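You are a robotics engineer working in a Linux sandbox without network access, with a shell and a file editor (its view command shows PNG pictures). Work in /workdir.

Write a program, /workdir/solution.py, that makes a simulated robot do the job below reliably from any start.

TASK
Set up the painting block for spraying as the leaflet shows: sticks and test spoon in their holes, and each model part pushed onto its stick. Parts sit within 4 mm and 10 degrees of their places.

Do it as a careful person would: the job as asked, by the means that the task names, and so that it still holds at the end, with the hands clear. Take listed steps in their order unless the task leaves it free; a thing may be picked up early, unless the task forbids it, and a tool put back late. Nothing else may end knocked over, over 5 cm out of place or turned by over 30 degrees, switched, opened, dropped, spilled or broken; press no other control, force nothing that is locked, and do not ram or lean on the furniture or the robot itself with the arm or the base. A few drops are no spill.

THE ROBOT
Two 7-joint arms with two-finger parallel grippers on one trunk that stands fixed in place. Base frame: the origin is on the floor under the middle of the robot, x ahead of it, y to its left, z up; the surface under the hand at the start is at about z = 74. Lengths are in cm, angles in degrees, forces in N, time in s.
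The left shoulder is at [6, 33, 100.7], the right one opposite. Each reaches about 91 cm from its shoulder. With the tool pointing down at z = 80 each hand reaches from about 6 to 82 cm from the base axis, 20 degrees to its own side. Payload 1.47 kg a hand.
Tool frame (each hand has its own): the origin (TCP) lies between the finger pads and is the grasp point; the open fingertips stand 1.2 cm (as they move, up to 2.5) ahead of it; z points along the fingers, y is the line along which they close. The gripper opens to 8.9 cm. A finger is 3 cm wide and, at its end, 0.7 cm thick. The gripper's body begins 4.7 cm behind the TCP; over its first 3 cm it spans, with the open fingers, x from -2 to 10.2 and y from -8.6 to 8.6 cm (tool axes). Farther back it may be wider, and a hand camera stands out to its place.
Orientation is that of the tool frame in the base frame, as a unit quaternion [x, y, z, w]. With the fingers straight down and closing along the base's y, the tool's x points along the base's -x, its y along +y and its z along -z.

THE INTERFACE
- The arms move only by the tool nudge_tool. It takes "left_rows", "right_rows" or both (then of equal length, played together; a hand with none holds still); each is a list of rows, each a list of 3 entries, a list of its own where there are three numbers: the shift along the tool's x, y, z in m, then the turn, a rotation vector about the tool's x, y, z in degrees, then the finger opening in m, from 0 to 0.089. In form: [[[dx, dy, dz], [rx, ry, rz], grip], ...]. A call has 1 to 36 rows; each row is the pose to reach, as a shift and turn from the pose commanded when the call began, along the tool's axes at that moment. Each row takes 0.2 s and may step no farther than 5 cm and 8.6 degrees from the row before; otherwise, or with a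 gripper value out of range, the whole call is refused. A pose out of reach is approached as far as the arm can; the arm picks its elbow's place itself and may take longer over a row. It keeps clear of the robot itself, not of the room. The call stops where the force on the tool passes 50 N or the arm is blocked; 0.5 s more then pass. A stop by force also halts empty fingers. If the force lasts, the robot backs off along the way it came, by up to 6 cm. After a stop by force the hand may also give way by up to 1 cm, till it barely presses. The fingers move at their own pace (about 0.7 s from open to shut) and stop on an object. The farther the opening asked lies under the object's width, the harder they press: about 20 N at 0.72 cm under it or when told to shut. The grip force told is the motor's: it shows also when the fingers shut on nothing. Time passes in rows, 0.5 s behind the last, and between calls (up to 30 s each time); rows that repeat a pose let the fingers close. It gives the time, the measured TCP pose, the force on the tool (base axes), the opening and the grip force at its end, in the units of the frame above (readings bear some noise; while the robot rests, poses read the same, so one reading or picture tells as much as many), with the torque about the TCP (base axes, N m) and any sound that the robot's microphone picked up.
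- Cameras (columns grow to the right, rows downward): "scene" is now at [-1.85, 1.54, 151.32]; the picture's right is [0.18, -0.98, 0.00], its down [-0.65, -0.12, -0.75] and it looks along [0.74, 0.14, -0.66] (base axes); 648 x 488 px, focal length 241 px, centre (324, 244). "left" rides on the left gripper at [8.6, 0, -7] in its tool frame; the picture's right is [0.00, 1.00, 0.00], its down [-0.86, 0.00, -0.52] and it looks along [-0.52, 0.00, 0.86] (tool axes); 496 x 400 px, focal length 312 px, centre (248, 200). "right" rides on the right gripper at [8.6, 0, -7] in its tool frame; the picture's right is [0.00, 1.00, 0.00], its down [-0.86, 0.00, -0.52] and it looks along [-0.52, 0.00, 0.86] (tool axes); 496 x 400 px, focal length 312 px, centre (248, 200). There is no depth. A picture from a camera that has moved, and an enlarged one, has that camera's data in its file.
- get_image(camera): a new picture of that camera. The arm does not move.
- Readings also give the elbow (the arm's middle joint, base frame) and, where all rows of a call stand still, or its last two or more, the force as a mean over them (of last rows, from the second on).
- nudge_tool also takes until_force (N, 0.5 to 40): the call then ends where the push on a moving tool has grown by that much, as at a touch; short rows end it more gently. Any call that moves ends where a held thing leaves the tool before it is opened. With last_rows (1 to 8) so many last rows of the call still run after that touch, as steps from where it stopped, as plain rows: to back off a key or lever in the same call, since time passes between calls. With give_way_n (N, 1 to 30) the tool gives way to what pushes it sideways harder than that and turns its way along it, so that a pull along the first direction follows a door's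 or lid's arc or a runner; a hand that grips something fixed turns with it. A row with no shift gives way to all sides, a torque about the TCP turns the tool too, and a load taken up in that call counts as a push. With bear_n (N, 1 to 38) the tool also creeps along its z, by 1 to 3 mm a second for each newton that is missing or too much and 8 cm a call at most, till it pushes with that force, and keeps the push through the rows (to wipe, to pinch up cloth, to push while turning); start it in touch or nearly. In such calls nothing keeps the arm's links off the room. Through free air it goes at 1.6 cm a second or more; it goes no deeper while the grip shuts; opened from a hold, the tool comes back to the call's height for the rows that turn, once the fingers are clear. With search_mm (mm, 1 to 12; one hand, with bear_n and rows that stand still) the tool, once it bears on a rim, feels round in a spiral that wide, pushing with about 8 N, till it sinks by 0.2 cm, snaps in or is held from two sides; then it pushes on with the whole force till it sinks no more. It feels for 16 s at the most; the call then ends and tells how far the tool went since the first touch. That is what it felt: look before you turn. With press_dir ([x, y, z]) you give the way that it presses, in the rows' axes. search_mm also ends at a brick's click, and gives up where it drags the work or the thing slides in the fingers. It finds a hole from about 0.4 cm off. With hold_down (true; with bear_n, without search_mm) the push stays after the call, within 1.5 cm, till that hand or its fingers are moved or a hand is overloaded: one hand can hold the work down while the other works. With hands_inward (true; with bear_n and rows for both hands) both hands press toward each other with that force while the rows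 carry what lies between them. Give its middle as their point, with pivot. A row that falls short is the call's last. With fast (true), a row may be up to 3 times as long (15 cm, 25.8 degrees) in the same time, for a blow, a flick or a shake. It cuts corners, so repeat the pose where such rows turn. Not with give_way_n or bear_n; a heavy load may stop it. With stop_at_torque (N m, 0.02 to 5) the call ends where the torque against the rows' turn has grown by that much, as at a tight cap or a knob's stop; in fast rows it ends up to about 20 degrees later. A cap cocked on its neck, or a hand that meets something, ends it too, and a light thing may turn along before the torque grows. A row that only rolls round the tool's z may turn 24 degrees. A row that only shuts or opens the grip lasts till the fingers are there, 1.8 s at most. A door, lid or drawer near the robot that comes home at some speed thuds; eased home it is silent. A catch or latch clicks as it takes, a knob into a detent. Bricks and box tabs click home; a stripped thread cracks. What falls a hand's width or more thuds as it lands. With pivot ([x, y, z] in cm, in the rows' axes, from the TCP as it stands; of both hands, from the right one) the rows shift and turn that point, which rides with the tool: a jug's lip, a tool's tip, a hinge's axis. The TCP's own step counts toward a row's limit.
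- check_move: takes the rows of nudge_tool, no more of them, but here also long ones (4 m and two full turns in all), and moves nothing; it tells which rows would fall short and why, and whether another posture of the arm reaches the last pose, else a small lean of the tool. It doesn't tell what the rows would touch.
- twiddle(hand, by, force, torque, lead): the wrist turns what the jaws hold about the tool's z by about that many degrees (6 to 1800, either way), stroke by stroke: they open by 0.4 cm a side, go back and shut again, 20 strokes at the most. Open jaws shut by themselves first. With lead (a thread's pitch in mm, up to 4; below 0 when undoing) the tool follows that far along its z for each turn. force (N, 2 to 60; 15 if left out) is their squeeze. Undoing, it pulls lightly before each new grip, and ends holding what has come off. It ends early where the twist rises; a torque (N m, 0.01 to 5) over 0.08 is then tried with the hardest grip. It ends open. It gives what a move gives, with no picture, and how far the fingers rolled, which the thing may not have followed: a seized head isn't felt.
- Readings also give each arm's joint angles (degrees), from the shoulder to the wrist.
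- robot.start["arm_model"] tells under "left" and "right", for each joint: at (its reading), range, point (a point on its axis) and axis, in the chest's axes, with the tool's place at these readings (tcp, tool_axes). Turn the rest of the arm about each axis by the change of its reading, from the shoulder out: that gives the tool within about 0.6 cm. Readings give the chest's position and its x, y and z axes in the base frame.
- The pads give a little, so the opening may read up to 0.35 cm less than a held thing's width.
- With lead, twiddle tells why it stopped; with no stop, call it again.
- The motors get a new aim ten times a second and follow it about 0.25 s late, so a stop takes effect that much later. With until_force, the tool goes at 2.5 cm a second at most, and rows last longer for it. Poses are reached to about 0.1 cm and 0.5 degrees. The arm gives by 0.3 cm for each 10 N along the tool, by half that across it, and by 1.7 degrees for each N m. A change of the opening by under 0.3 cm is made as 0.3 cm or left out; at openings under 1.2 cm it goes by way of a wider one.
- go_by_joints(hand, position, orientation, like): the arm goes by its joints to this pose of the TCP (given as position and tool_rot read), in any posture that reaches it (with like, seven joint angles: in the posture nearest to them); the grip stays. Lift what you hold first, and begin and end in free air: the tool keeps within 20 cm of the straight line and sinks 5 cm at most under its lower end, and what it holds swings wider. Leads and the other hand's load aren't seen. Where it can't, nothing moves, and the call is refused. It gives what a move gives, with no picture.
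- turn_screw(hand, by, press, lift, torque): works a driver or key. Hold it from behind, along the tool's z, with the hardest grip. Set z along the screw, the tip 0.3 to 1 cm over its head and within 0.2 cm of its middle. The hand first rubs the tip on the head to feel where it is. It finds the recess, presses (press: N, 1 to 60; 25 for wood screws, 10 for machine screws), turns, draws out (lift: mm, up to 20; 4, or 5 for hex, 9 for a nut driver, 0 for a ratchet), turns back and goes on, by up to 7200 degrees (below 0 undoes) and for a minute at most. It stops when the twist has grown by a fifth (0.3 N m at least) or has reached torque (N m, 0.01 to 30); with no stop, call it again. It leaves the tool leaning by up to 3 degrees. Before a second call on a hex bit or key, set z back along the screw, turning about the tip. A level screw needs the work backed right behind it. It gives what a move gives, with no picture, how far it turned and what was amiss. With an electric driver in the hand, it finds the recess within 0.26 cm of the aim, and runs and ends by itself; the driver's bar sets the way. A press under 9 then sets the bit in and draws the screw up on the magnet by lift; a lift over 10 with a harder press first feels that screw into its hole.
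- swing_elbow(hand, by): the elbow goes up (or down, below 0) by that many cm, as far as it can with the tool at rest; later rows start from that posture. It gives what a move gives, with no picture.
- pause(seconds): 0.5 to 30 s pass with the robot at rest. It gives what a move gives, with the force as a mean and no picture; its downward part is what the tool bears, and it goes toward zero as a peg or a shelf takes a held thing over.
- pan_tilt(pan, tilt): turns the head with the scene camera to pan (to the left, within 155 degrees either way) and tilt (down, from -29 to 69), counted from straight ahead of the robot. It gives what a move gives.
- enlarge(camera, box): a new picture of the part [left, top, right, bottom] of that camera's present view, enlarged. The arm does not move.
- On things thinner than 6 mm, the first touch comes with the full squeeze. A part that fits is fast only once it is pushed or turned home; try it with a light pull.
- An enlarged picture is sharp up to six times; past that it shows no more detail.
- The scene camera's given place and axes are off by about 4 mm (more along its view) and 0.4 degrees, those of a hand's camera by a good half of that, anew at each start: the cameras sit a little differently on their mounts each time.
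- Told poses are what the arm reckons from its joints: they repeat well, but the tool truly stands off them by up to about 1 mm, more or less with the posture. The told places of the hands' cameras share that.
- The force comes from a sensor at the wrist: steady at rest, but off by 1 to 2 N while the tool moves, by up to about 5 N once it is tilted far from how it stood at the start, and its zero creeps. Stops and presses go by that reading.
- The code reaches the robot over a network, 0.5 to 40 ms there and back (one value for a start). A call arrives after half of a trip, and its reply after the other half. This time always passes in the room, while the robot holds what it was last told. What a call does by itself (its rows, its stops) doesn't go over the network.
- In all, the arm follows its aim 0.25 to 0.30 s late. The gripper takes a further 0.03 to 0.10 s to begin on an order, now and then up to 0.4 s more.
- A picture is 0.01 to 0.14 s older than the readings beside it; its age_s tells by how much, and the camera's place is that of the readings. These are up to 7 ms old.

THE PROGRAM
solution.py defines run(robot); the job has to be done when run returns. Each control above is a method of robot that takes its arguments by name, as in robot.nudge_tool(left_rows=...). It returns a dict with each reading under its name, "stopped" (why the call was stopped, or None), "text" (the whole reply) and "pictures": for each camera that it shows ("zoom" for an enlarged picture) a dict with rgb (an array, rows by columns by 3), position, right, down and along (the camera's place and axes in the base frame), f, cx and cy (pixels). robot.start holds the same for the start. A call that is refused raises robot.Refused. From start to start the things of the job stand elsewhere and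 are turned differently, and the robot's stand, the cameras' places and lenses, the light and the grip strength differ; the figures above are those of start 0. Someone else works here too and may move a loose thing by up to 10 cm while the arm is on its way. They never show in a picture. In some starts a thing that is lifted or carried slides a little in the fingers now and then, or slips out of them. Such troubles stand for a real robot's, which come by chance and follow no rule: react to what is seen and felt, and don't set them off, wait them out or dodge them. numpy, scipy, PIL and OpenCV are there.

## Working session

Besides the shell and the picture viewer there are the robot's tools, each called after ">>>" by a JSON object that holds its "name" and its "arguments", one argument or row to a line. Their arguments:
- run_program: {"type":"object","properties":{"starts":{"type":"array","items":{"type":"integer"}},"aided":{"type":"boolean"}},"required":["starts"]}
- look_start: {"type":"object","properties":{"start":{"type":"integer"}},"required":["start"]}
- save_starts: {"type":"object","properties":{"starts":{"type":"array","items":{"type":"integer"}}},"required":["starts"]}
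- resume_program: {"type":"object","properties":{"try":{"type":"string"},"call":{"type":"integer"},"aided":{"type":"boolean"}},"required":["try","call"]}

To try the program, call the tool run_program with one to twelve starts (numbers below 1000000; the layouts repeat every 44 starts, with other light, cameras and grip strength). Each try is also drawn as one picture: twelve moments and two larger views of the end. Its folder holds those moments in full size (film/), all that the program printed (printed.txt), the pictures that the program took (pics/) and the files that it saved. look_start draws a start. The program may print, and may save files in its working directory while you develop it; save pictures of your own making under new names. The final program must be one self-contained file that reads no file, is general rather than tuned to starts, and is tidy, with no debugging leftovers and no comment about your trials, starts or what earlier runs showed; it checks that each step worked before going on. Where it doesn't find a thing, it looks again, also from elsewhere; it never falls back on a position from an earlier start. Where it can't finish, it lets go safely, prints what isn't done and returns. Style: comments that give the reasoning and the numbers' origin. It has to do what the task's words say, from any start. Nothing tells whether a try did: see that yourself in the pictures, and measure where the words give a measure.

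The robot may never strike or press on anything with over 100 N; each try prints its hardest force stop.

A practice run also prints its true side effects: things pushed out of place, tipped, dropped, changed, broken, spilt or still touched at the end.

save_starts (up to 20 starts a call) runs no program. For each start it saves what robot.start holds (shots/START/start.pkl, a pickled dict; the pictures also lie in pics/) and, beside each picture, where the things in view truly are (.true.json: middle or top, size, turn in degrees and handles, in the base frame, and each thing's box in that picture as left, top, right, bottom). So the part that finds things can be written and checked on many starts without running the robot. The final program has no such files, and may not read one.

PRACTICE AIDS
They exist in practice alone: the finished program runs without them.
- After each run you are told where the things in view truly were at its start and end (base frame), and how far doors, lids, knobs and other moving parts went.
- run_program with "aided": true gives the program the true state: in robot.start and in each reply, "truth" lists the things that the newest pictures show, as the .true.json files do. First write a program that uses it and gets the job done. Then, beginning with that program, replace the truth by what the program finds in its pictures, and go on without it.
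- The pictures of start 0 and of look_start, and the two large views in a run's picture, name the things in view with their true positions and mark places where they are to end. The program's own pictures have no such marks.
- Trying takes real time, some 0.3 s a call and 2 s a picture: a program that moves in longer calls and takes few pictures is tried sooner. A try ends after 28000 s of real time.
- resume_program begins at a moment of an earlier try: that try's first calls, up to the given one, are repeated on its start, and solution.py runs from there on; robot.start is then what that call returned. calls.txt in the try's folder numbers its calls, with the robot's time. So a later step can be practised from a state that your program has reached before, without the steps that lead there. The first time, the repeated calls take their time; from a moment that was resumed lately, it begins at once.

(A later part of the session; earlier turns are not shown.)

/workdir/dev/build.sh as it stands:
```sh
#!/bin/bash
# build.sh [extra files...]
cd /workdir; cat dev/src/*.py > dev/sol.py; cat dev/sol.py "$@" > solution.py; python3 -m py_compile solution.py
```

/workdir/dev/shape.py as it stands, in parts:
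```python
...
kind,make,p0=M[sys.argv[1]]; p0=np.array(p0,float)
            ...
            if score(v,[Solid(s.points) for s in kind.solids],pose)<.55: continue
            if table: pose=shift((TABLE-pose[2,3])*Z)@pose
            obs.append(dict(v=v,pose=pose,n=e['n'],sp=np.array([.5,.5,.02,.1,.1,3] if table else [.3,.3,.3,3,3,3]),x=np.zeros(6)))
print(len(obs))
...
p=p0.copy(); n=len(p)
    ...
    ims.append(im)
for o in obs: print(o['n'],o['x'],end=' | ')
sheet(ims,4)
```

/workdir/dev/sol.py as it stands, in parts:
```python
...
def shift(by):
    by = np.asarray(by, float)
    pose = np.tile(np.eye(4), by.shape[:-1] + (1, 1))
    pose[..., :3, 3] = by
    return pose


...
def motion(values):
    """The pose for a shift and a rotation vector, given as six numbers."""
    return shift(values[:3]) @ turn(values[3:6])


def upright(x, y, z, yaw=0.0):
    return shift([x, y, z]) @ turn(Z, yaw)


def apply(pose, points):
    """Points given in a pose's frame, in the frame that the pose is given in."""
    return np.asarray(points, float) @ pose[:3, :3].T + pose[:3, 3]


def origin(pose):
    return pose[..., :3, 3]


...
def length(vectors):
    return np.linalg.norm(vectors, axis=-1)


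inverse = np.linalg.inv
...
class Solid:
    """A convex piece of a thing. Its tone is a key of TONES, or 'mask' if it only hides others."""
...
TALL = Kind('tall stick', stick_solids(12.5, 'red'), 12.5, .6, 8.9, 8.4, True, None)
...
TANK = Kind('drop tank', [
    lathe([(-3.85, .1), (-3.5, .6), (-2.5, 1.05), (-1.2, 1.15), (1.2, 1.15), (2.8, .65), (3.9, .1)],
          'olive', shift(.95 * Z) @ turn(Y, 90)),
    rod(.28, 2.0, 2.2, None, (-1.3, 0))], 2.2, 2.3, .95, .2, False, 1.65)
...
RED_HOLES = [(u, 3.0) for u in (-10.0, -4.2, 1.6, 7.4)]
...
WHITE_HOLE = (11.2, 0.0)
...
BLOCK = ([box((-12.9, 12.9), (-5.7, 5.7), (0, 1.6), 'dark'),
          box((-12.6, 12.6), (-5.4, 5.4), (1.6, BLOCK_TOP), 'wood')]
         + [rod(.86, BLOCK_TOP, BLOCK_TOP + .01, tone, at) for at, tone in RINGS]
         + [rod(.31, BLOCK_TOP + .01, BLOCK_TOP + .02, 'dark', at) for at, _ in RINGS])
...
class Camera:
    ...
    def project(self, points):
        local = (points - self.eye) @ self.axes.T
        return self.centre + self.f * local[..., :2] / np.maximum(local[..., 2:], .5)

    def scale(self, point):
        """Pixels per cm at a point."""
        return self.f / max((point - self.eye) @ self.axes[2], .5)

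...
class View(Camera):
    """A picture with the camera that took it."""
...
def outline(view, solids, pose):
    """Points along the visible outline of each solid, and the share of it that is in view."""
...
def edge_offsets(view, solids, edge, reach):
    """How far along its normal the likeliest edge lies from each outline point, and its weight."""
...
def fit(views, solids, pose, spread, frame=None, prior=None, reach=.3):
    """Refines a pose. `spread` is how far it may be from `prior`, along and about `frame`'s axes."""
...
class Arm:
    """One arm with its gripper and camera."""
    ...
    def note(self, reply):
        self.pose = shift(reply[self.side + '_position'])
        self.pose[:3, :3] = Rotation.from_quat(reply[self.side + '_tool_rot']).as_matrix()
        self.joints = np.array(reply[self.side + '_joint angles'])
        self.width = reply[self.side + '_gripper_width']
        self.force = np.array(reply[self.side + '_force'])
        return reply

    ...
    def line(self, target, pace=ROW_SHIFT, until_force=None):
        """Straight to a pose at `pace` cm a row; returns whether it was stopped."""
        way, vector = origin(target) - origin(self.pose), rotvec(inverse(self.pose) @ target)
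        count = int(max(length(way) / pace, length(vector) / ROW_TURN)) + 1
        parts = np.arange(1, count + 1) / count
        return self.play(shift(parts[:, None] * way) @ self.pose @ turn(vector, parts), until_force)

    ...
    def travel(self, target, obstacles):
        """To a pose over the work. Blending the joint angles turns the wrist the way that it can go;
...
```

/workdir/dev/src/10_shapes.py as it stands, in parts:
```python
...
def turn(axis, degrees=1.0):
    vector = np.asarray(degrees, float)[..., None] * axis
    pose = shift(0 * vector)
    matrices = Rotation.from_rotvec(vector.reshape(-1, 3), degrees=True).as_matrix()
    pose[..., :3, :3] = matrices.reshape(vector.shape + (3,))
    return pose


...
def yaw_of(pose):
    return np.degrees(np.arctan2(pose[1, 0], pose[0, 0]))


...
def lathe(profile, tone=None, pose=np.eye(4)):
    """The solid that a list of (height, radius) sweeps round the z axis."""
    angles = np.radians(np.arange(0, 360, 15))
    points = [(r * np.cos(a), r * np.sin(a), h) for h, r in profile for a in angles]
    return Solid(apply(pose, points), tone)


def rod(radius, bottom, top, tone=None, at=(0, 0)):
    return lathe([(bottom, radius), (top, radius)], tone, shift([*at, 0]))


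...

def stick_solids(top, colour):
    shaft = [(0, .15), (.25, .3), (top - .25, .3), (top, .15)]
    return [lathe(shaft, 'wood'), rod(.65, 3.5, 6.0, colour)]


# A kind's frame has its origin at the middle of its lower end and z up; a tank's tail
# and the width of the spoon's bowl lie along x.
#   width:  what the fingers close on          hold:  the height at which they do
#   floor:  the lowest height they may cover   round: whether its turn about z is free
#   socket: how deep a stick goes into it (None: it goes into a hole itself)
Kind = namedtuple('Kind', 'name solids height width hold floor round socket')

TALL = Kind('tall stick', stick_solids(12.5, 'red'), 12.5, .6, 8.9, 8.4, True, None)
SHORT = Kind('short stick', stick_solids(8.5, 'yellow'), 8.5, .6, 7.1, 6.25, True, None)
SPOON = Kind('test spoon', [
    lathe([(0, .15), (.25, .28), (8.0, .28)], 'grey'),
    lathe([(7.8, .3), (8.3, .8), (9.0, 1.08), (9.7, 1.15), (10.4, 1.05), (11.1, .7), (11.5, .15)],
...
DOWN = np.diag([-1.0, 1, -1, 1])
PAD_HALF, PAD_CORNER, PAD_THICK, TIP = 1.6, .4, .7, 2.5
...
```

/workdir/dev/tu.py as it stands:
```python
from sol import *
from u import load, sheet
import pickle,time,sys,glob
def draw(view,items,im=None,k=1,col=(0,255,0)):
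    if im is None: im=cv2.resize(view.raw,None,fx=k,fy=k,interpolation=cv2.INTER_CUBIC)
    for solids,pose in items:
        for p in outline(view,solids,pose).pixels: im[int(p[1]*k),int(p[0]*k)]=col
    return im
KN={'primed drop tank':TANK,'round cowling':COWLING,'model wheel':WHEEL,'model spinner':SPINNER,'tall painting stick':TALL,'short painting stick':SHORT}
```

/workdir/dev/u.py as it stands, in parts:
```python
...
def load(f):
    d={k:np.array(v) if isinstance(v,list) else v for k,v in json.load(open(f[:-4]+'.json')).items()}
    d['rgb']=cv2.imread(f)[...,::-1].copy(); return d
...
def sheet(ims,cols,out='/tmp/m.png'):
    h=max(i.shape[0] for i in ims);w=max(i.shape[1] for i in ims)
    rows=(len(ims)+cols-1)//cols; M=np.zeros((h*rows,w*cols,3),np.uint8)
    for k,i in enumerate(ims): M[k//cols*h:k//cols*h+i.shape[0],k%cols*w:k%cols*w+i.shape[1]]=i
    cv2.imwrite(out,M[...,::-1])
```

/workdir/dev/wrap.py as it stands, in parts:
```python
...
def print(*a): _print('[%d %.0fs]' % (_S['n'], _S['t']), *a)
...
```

View /tmp/m.png

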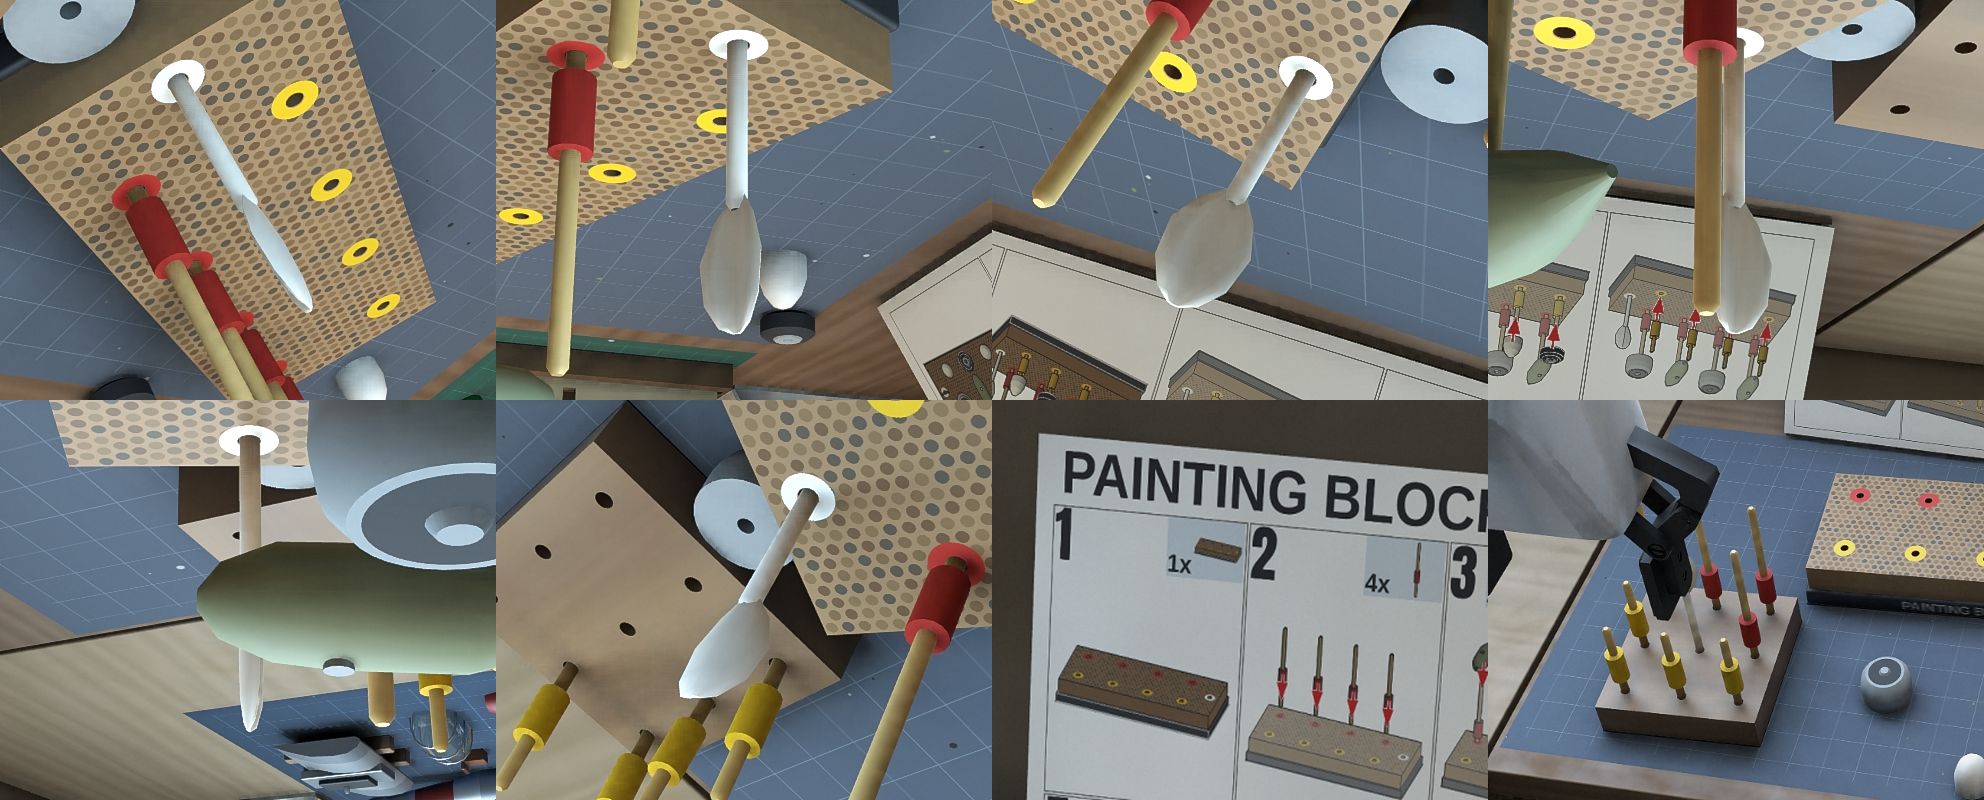

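```bash
cd /workdir/dev; cat > spoon.py <<'EOF'
from tu import *
from scipy.optimize import least_squares
V=[View(v['raw'],v['pose'],v['f'],v['centre']) for v in pickle.load(open('../runs/013_start12/v.pkl','rb'))]
B=upright(55.41,11.7,74,66.39)
for v in V: v.hiding=[(BLOCK[:2],B),(TANK.solids,upright(53.2,14.3,85.7,156))]+[(TALL.solids,B@upright(*h,.8)) for h in RED_HOLES]
an=np.radians(np.arange(0,360,20))
def pts(p):
    L=p[1:].reshape(-1,4)
    return [np.array([(p[0]*np.cos(a),p[0]*np.sin(a),h) for h in (0,8) for a in an]),np.array([(rx*np.cos(a),c+ry*np.sin(a),h) for h,rx,ry,c in L for a in an])]
p0=np.array([.29, 7.9,.3,.25,0, 8.6,.95,.3,0, 9.6,1.2,.32,0, 10.7,.95,.25,0, 11.5,.35,.1,0])
def sd(v,P,pose,q):
    px=v.project(apply(pose,P)); h=px[cv2.convexHull(px.astype(np.float32),returnPoints=False)[:,0]]
    d=np.roll(h,-1,0)-h; n=d[:,::-1]*[1,-1]/(length(d)[:,None]+1e-9)
    return ((q[:,None]-h)*n).sum(2).max(1)/v.scale(origin(pose))
P0=B@upright(*WHITE_HOLE,.8); n=len(p0)
x=np.concatenate([p0,np.zeros(6+3*len(V))])
def pose(x,i): return shift(x[n+6+3*i:n+9+3*i])@P0@motion(x[n:n+6])
for reach in (.35,.3,.25,.2,.15,.12,.1,.08,.08):
    O=[]
    so=[Solid(P,'grey') for P in pts(x[:n])]
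    for i,v in enumerate(V):
        ed=outline(v,so,pose(x,i)); off,w=edge_offsets(v,so,ed,reach*v.scale(origin(P0))); O.append((ed.pixels+off[:,None]*ed.normals,ed.piece,w))
    def res(x):
        PP=pts(x[:n])
        return np.concatenate([sd(v,P,pose(x,i),O[i][0][O[i][1]==k])*np.sqrt(O[i][2][O[i][1]==k])/.03 for i,v in enumerate(V) for k,P in enumerate(PP)]+[(x[:n]-p0)/.15,x[n:n+6]/[.3,.3,.02,2,2,5],x[n+6:]/.05])
    r=least_squares(res,x,loss='cauchy',f_scale=reach/.1,max_nfev=10); x=r.x
print(r.cost,x[0]); print(x[1:n].reshape(-1,4)); print(x[n:])
ims=[]
for i,v in enumerate(V):
    im=draw(v,[([Solid(P) for P in pts(x[:n])],pose(x,i))],k=3); c=(3*v.project(apply(P0,9.5*Z))).astype(int)
    ims.append(cv2.getRectSubPix(im,(480,480),tuple(c.astype(float)))[::-1,::-1]); print(apply(inverse(P0),v.eye))
sheet(ims,3)
EOF
OMP_NUM_THREADS=1 python3 spoon.py; python3 mont.py 2>/dev/null; cat mont.py
```

```text
96.19585871441072 0.30416781306312474
[[ 7.98  0.62  0.26  0.05]
 [ 9.31  1.22 -0.02  0.23]
 [ 9.82  0.89  0.32 -0.04]
 [10.66  1.06  0.05  0.22]
 [11.4   0.51  0.17 -0.07]]
[-0.02  0.02 -0.   -0.35 -0.25  2.35  0.04 -0.02 -0.29 -0.02  0.05 -0.01  0.01  0.01 -0.06  0.02  0.    0.02 -0.03  0.   -0.02 -0.01 -0.08  0.01]
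[26.66  0.03 24.7 ]
[20.49 20.28 19.93]
[ 0.34 26.46 24.79]
[-20.15  20.45  19.93]
[-28.81   0.16  19.88]
[-16.61 -16.37  29.1 ]
import sys
from PIL import Image, ImageDraw
def mont(files,out,cols=3,scale=1.0,crop=None):
    ims=[Image.open(f).convert('RGB') for f in files]
    if crop: ims=[i.crop(crop) for i in ims]
    ims=[i.resize((int(i.width*scale),int(i.height*scale)),Image.LANCZOS) for i in ims]
    w=max(i.width for i in ims);h=max(i.height for i in ims)
    rows=(len(ims)+cols-1)//cols
    M=Image.new('RGB',(w*cols,h*rows))
    d=ImageDraw.Draw(M)
    for k,i in enumerate(ims):
        M.paste(i,((k%cols)*w,(k//cols)*h)); d.text(((k%cols)*w+3,(k//cols)*h+3),files[k][-40:],fill=(0,255,0))
    M.save(out)
if __name__=='__main__':
    mont(sys.argv[4:],sys.argv[1],int(sys.argv[2]),float(sys.argv[3]))
```

View /tmp/m.png

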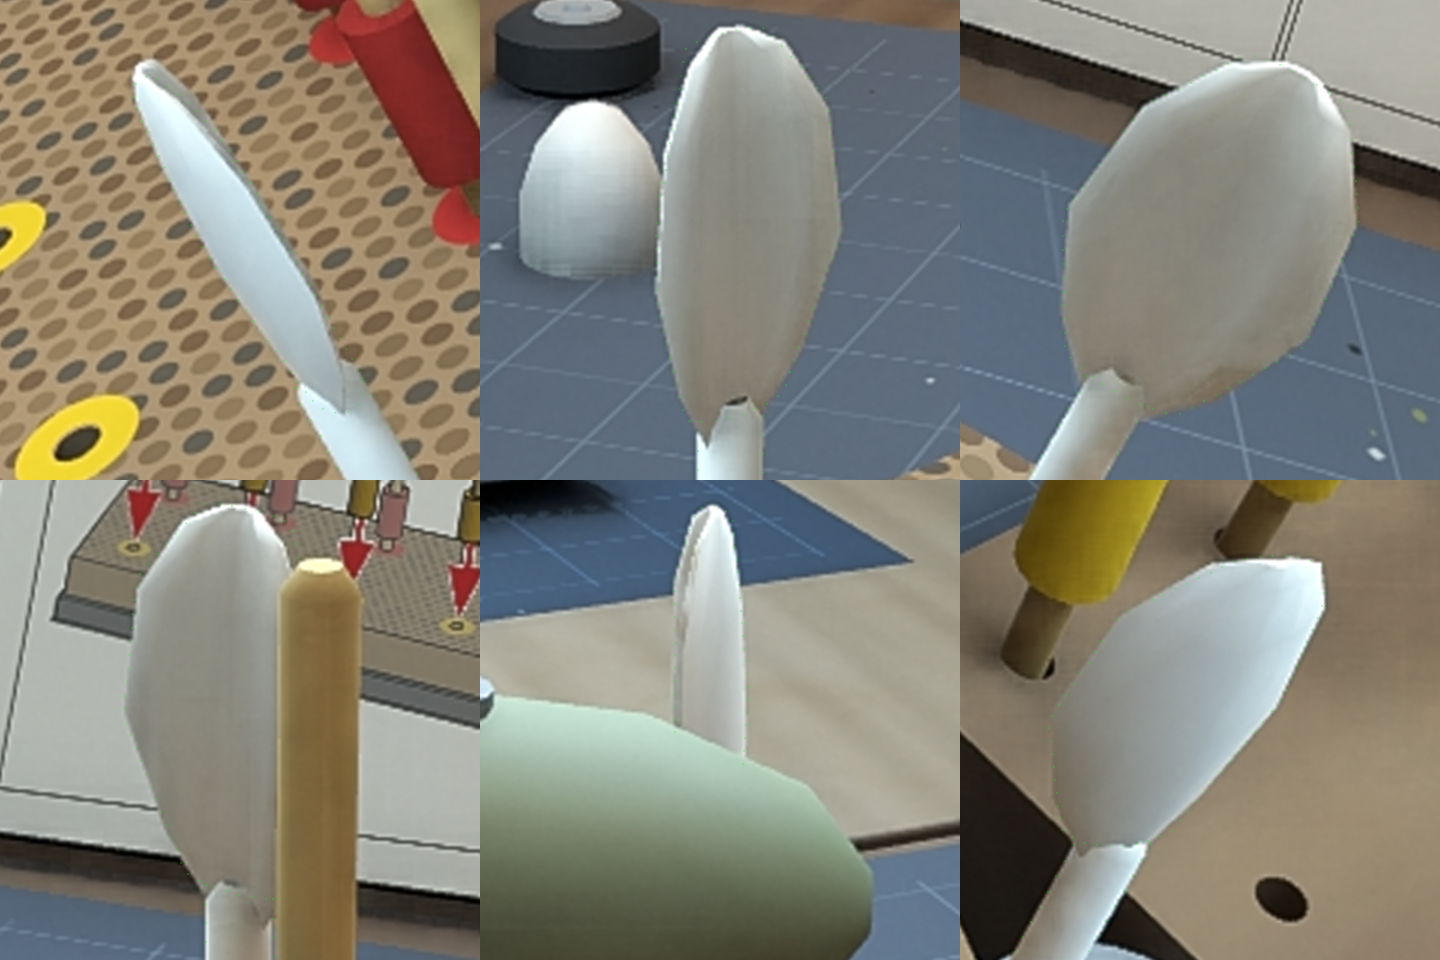

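```bash
cd /workdir; python3 dev/mont.py /tmp/m.png 4 0.9 runs/004_start5/pics/00[4-9]_zoom.png runs/004_start5/pics/01[01]_zoom.png
```

```text
(no output)
```

View /tmp/m.png

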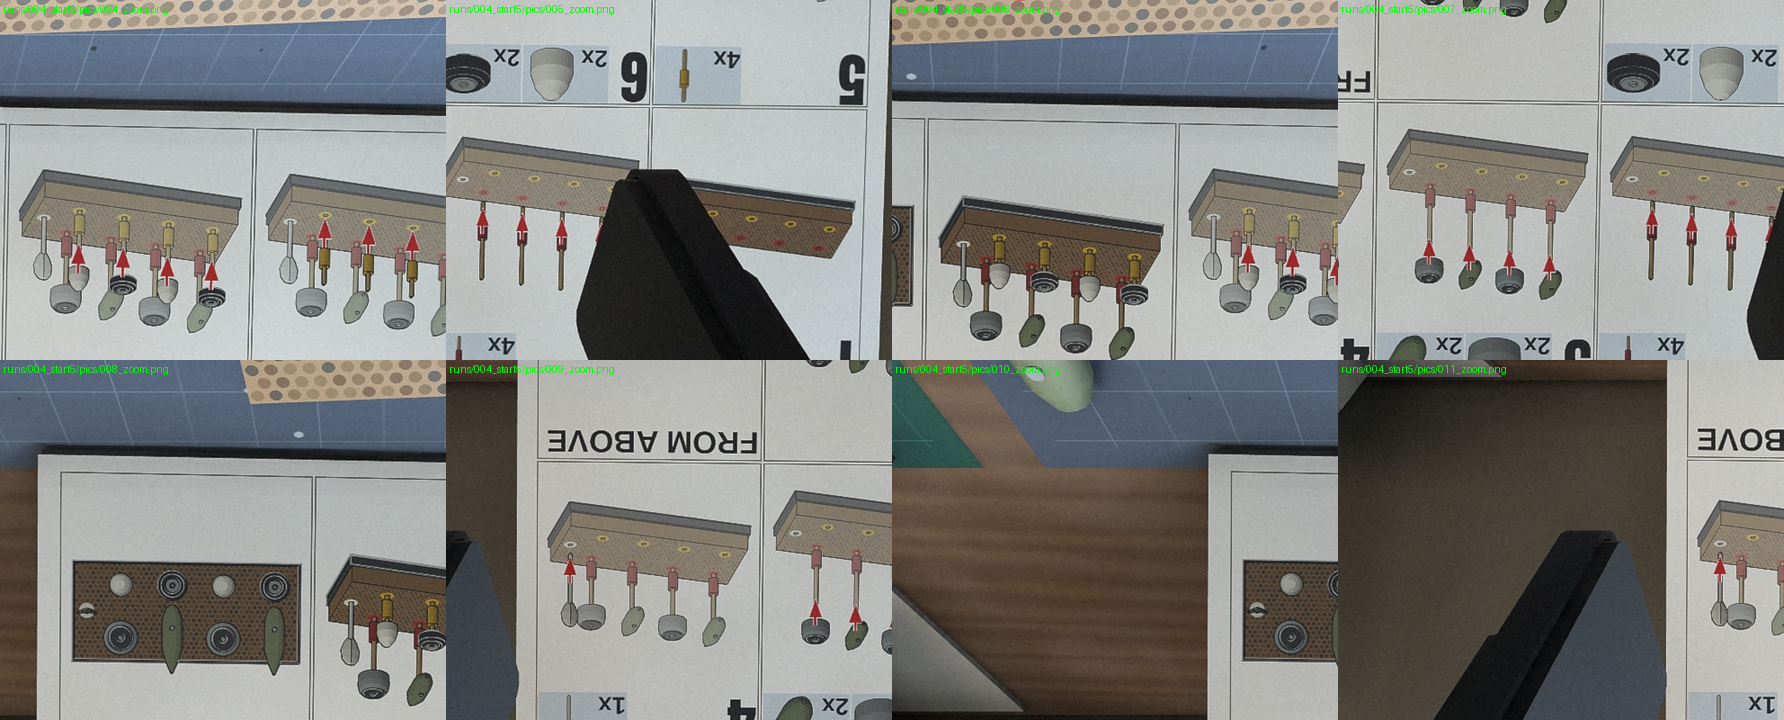

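```bash
cd /workdir; python3 -c "
import cv2,numpy as np
a=cv2.imread('runs/004_start5/pics/008_zoom.png'); b=cv2.imread('runs/004_start5/pics/006_zoom.png')
f=lambda i,c,s:cv2.resize(cv2.getRectSubPix(i,(s,s),c),(480,480),interpolation=cv2.INTER_CUBIC)[::-1,::-1]
cv2.imwrite('/tmp/m.png',np.hstack([f(a,(97,278),50),f(a,(390,318),60),f(b,(79,325),60)]))"
```

```text
(no output)
```

View /tmp/m.png

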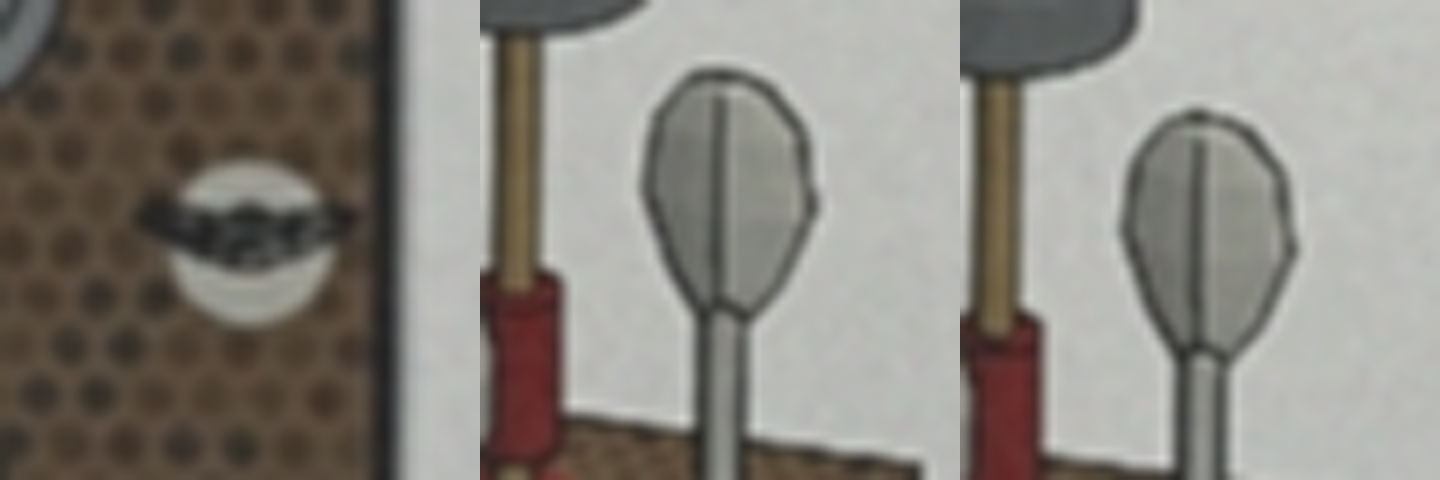

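```bash
cd /workdir/dev; python3 - <<'EOF'
s=open('spoon.py').read()
s=s.replace("np.array([(rx*np.cos(a),c+ry*np.sin(a),h) for h,rx,ry,c in L for a in an])","np.array([q for h,w,a,b in L for q in ((w,a,h),(-w,a,h),(w,a-.1,h),(-w,a-.1,h),(0,b,h))])")
s=s.replace("7.9,.3,.25,0, 8.6,.95,.3,0, 9.6,1.2,.32,0, 10.7,.95,.25,0, 11.5,.35,.1,0","7.7,.4,.1,-.2, 8.6,1.0,.25,-.33, 9.7,1.2,.3,-.36, 10.9,.9,.2,-.3, 11.5,.35,.05,-.15")
s=s.replace("x[n+6:]/.05","x[n+6:]/.02").replace("im=draw(v,[([Solid(P) for P in pts(x[:n])],pose(x,i))],k=3)","im=draw(v,[],k=3); [cv2.circle(im,tuple((3*q).astype(int).tolist()),2,(255,0,0),-1) for q in outline(v,[Solid(P) for P in pts(x[:n])],pose(x,i)).pixels]")
open('spoon.py','w').write(s)
EOF
OMP_NUM_THREADS=1 python3 spoon.py | head -7
```

```text
59.961170662085735 0.30394545012857077
[[ 7.84  0.33  0.04 -0.22]
 [ 8.49  0.79  0.18 -0.26]
 [ 9.59  1.19  0.28 -0.35]
 [10.81  1.03  0.26 -0.31]
 [11.59  0.48  0.09 -0.2 ]]
[-0.03  0.05 -0.2  -0.3  -0.26  1.09  0.07 -0.   -0.08  0.03  0.   -0.   -0.01  0.03  0.    0.01 -0.01  0.02 -0.01  0.   -0.   -0.01 -0.   -0.05]
```

View /tmp/m.png

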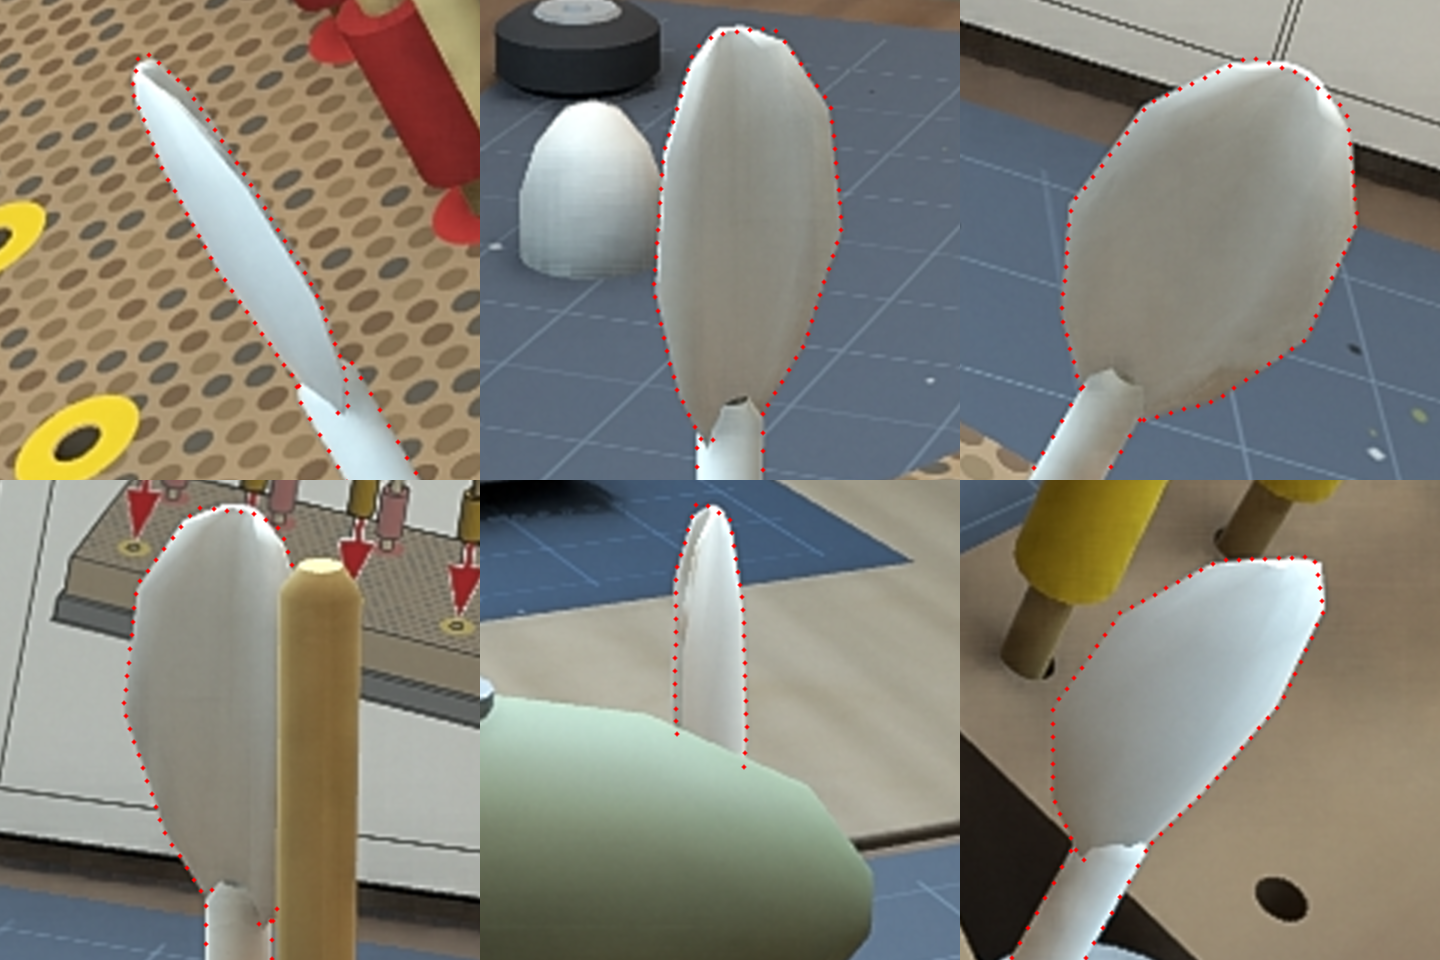

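```bash
cd /workdir/dev; python3 - <<'EOF'
s=open('src/10_shapes.py').read()
a=s.index("def stick_solids"); b=s.index("# A kind's frame")
s=s[:a]+'''def stick_solids(top, colour):
    """The ends are pieces of their own, so that they weigh enough in a fit."""
    return [rod(.3, .4, top - .4, 'wood'), rod(.65, 3.5, 6.0, colour),
            lathe([(0, .15), (.25, .3), (.5, .3)], 'wood'),
            lathe([(top - .5, .3), (top - .25, .3), (top, .15)], 'wood')]


def spoon_solids():
    sections = ((7.7, .33, .04, -.22), (8.3, .8, .18, -.27), (9.4, 1.2, .28, -.35),
                (10.65, 1.03, .26, -.31), (11.42, .48, .09, -.2))  # height, half width, rim, keel
    bowl = [(side * x, y, h) for h, w, rim, keel in sections
            for x, y in ((w, rim), (w, rim - .1), (0, keel)) for side in (1, -1)]
    return [rod(.3, .4, 8.0, 'grey'), Solid(bowl, 'grey'), lathe([(0, .15), (.25, .3), (.5, .3)], 'grey')]


'''+s[b:]
a=s.index("SPOON = Kind"); b=s.index("PARTS = ")
s=s[:a]+'''SPOON = Kind('test spoon', spoon_solids(), 11.5, .63, 9.6, 8.3, False, None)
TANK = Kind('drop tank', [
    lathe([(-3.85, .21), (-3.45, .7), (-2.5, 1.08), (-1.43, 1.17), (1.06, 1.17), (2.53, .73), (3.88, .12)],
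          'olive', shift(1.06 * Z) @ turn(Y, 90)),
    rod(.28, 2.1, 2.35, None, (-1.27, 0))], 2.35, 2.32, 1.06, .2, False, 1.6)
COWLING = Kind('cowling', [
    lathe([(0, 1.9), (1.52, 1.9), (2.3, 1.48)], 'grey'),
    rod(1.25, 2.3, 2.31, 'dark'),
    lathe([(2.3, .44), (2.5, .3)], 'white')], 2.5, 3.8, .9, .2, True, 1.6)
WHEEL = Kind('wheel', [
    lathe([(0, 1.3), (.28, 1.7), (1.17, 1.7), (1.47, 1.3)], 'dark'),
    lathe([(1.47, .9), (1.57, .8)], 'white')], 1.6, 3.4, .72, .2, True, 1.1)
SPINNER = Kind('spinner', [
    lathe([(0, 1.3), (1.12, 1.3), (2.0, 1.0), (2.66, .5), (2.8, .08)], 'white')],
    2.8, 2.6, .7, .2, True, 1.6)
'''+s[b:]
open('src/10_shapes.py','w').write(s)
s=open('shape.py').read()
s=s.replace("M={","def sti(top): return lambda p:[rod(p[0],.4,top-.4,'wood'),rod(p[1],p[2],p[3],'red' if top>10 else 'yellow'),lathe([(0,p[4]),(p[5],p[0]),(.5,p[0])],'wood'),lathe([(top-.5,p[0]),(p[6]-p[7],p[0]),(p[6],p[8])],'wood')]\nM={'tall':(TALL,sti(12.5),[.3,.65,3.5,6,.15,.25,12.5,.25,.15]),'short':(SHORT,sti(8.5),[.3,.65,3.5,6,.15,.25,8.5,.25,.15]),")
s=s.replace("<.3:","<(.3 if kind.socket else 1) and (kind.socket or e['solids'][0][1]=='wood'):").replace("if table: pose=","if table and kind.socket: pose=").replace("[.5,.5,.02,.1,.1,3] if table","([.5,.5,.02,.1,.1,3] if kind.socket else [.05,.05,.03,1,1,1]) if table").replace("[.3,.3,.3,3,3,3]","[.3,.3,.3 if kind.socket else .05,3,3,3]").replace("for o in obs: print","for o in []: print")
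open('shape.py','w').write(s)
EOF
./build.sh; export OMP_NUM_THREADS=1; (python3 shape.py tall 012_start4 012_start12 | tail -1;  python3 shape.py short 012_start4 012_start12 | tail -1) & python3 -m cProfile -s tottime t7.py 12 | head -25 | cut -c1-170; wait
```

```text
9 0.0090 [0.298, 0.646, 3.61, 6.028, 0.142, 0.353, 12.483, 0.157, 0.201]
9 0.0079 [0.299, 0.648, 3.625, 6.055, 0.035, 0.38, 8.486, 0.119, 0.228]
12 tak:1l-5 tak:0l-0 tak:0l-0 tak:0l-0 drk:0l-0 cog:7r5 drk:1r-0 ten:1l-5 shk:1l5 shk:1l10 shk:1l5 shk:1l10 whl:1r-10 spr:1l5 whl:5l24 spr:3l24 t45
         3123224 function calls (3108573 primitive calls) in 45.536 seconds

   Ordered by: internal time

   ncalls  tottime  percall  cumtime  percall filename:lineno(function)
       68   22.215    0.327   32.261    0.474 sol.py:619(clearance)
     9155    5.516    0.001    5.516    0.001 {method 'nonzero' of 'numpy.ndarray' objects}
     9132    4.477    0.000    4.477    0.000 sol.py:610(beside)
     3357    2.270    0.001    4.939    0.001 sol.py:718(forward)
     3146    2.145    0.001    2.212    0.001 _linalg.py:1689(svd)
    25452    1.008    0.000    1.717    0.000 sol.py:28(turn)
     3147    0.850    0.000    3.691    0.001 sol.py:62(rotvec)
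      143    0.841    0.006   11.039    0.077 sol.py:727(solve)
     4696    0.494    0.000    0.577    0.000 _linalg.py:557(inv)
     3152    0.429    0.000    0.497    0.000 _linalg.py:382(solve)
       68    0.378    0.006    0.378    0.006 sol.py:649(spread_over)
    79383    0.366    0.000    0.761    0.000 _shape_base_impl.py:1211(tile)
    79240    0.346    0.000    1.504    0.000 sol.py:21(shift)
    85544    0.293    0.000    0.403    0.000 _twodim_base_impl.py:176(eye)
    22180    0.229    0.000    0.229    0.000 {method 'reduce' of 'numpy.ufunc' objects}
       81    0.187    0.002   40.546    0.501 sol.py:754(effort)
     3147    0.181    0.000    0.315    0.000 numeric.py:2373(isclose)
     6782    0.168    0.000    0.181    0.000 shape_base.py:380(stack)
     3146    0.166    0.000    0.405    0.000 numeric.py:1556(cross)
```

```bash
cd /workdir/dev; python3 - <<'EOF'
s=open('src/10_shapes.py').read()
s=s.replace("""    return [rod(.3, .4, top - .4, 'wood'), rod(.65, 3.5, 6.0, colour),
            lathe([(0, .15), (.25, .3), (.5, .3)], 'wood'),
            lathe([(top - .5, .3), (top - .25, .3), (top, .15)], 'wood')]""","""    return [rod(.3, .4, top - .4, 'wood'), rod(.65, 3.6, 6.0, colour),
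            lathe([(0, .13), (.36, .3), (.5, .3)], 'wood'),
            lathe([(top - .5, .3), (top - .15, .3), (top, .2)], 'wood')]""")
s=s.replace("lathe([(0, .15), (.25, .3), (.5, .3)], 'grey')","lathe([(0, .13), (.36, .3), (.5, .3)], 'grey')")
open('src/10_shapes.py','w').write(s)
EOF
cat > e8.py <<'EOF'

def run(robot):
    np.set_printoptions(precision=2,suppress=True)
    arm=Arm(robot,'right'); arm.opening=0
    def tr():
        r=robot.get_image(camera='right')
        print([(t['name'][-6:],t['centre'],t['tilt'],t['foot_top_z']) for t in r['truth'] if t['centre'][2]>85])
    for p in ((51.1,8.93,88.2),(53.2,14.3,87.95)):
        at=upright(*p,yaw_of(arm.pose)+180)@DOWN@shift(-TIP*Z)
        arm.travel(shift(3*Z)@at,[]); tr()
        arm.line(shift(-1*Z)@at,.15,until_force=3); print('touch',arm.pose[2,3]-TIP)
        r=robot.nudge_tool(right_rows=[[[0,0,0],[0,0,0],0]]*12,bear_n=27); arm.note(r); print('bear',arm.pose[2,3]-TIP,arm.force,[l for l in r['text'].split('\n') if not l.startswith(('left','right','chest','head p','time'))])
        arm.line(shift(.5*Z)@at,.3)
        arm.line(shift(-1*Z)@at,.15,until_force=3); print('touch',arm.pose[2,3]-TIP)
        arm.line(shift(3*Z)@at,1); tr()
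EOF
./build.sh dev/e8.py
```

```text
(no output)
```

>>> {"name": "resume_program", "arguments": {
  "try": "012_start12",
  "call": 201,
  "aided": true
}}

```text
start 12: the program ran to its end; ended at 348 s after 16 calls; force stops 0; side effects: none; picture: runs/014_start12/film.png
truly, at the start (base frame, cm): painting block middle [55.3, 11.6, 75.8], turned 66.0 degrees; short painting stick middle [54.4, 37.6, 78.8], turned -89.0 degrees; model wheel middle [76.3, -12.7, 74.7], turned -20.0 degrees; short painting stick middle [54.5, 33.3, 78.9], turned -89.0 degrees; model spinner middle [46.3, -10.2, 75.4], turned -94.0 degrees; short painting stick middle [54.6, 29.0, 78.9], turned -89.0 degrees; model wheel middle [41.5, 5.6, 74.7], turned -95.0 degrees; short painting stick middle [58.7, 37.7, 78.9], turned -89.0 degrees; model spinner middle [71.9, -3.3, 75.4], turned -105.0 degrees; tall painting stick middle [58.8, 29.0, 80.8], turned -89.0 degrees; primed drop tank middle [54.1, -9.6, 75.1], turned 69.0 degrees; tall painting stick middle [62.9, 37.7, 80.8], turned -89.0 degrees; round cowling middle [49.1, -20.5, 75.1], turned 167.0 degrees; tall painting stick middle [63.0, 33.4, 80.8], turned -89.0 degrees; primed drop tank middle [66.4, -12.0, 75.1], turned 23.0 degrees; tall painting stick middle [63.1, 29.1, 80.8], turned -89.0 degrees
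truly, at the end (base frame, cm): painting block middle [55.3, 11.6, 75.8], turned 66.0 degrees; short painting stick middle [54.5, 37.6, 78.8], turned -89.0 degrees; model wheel middle [76.3, -12.7, 74.7], turned -20.0 degrees; short painting stick middle [54.8, 33.3, 78.8], turned -89.0 degrees; model spinner middle [46.3, -10.2, 75.4], turned -94.0 degrees; short painting stick middle [54.6, 29.0, 78.8], turned -89.0 degrees; model wheel middle [41.5, 5.6, 74.7], turned -95.0 degrees; short painting stick middle [58.7, 37.7, 78.8], turned -89.0 degrees; model spinner middle [71.9, -3.3, 75.4], turned -105.0 degrees; tall painting stick middle [50.9, 8.8, 81.0], turned 65.0 degrees; primed drop tank middle [48.5, 3.4, 86.9], turned 157.0 degrees; tall painting stick middle [53.2, 14.2, 81.0], turned -114.0 degrees; round cowling middle [49.1, -20.5, 75.1], turned 167.0 degrees; tall painting stick middle [55.7, 19.7, 81.0], turned 167.0 degrees; primed drop tank middle [53.2, 14.2, 86.9], turned 156.0 degrees; tall painting stick middle [48.6, 3.5, 81.0], turned 115.0 degrees
[('p tank', [48.5, 3.4, 86.9], 4, [85.5, 88.3]), ('p tank', [53.2, 14.3, 86.9], 2, [85.6, 88.2])]
touch 88.0
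bear 87.91 [-0.4  0.8 26.8] []
touch 87.99
[('p tank', [48.5, 3.4, 86.9], 4, [85.5, 88.3]), ('p tank', [53.2, 14.3, 86.9], 3, [85.6, 88.2])]
[('p tank', [48.5, 3.4, 86.9], 4, [85.5, 88.3]), ('p tank', [53.2, 14.3, 86.9], 3, [85.6, 88.2])]
touch 87.85
bear 87.74 [-1.4  1.3 27.1] []
touch 87.86
[('p tank', [48.5, 3.4, 86.9], 4, [85.5, 88.3]), ('p tank', [53.2, 14.2, 86.9], 2, [85.7, 88.2])]
```

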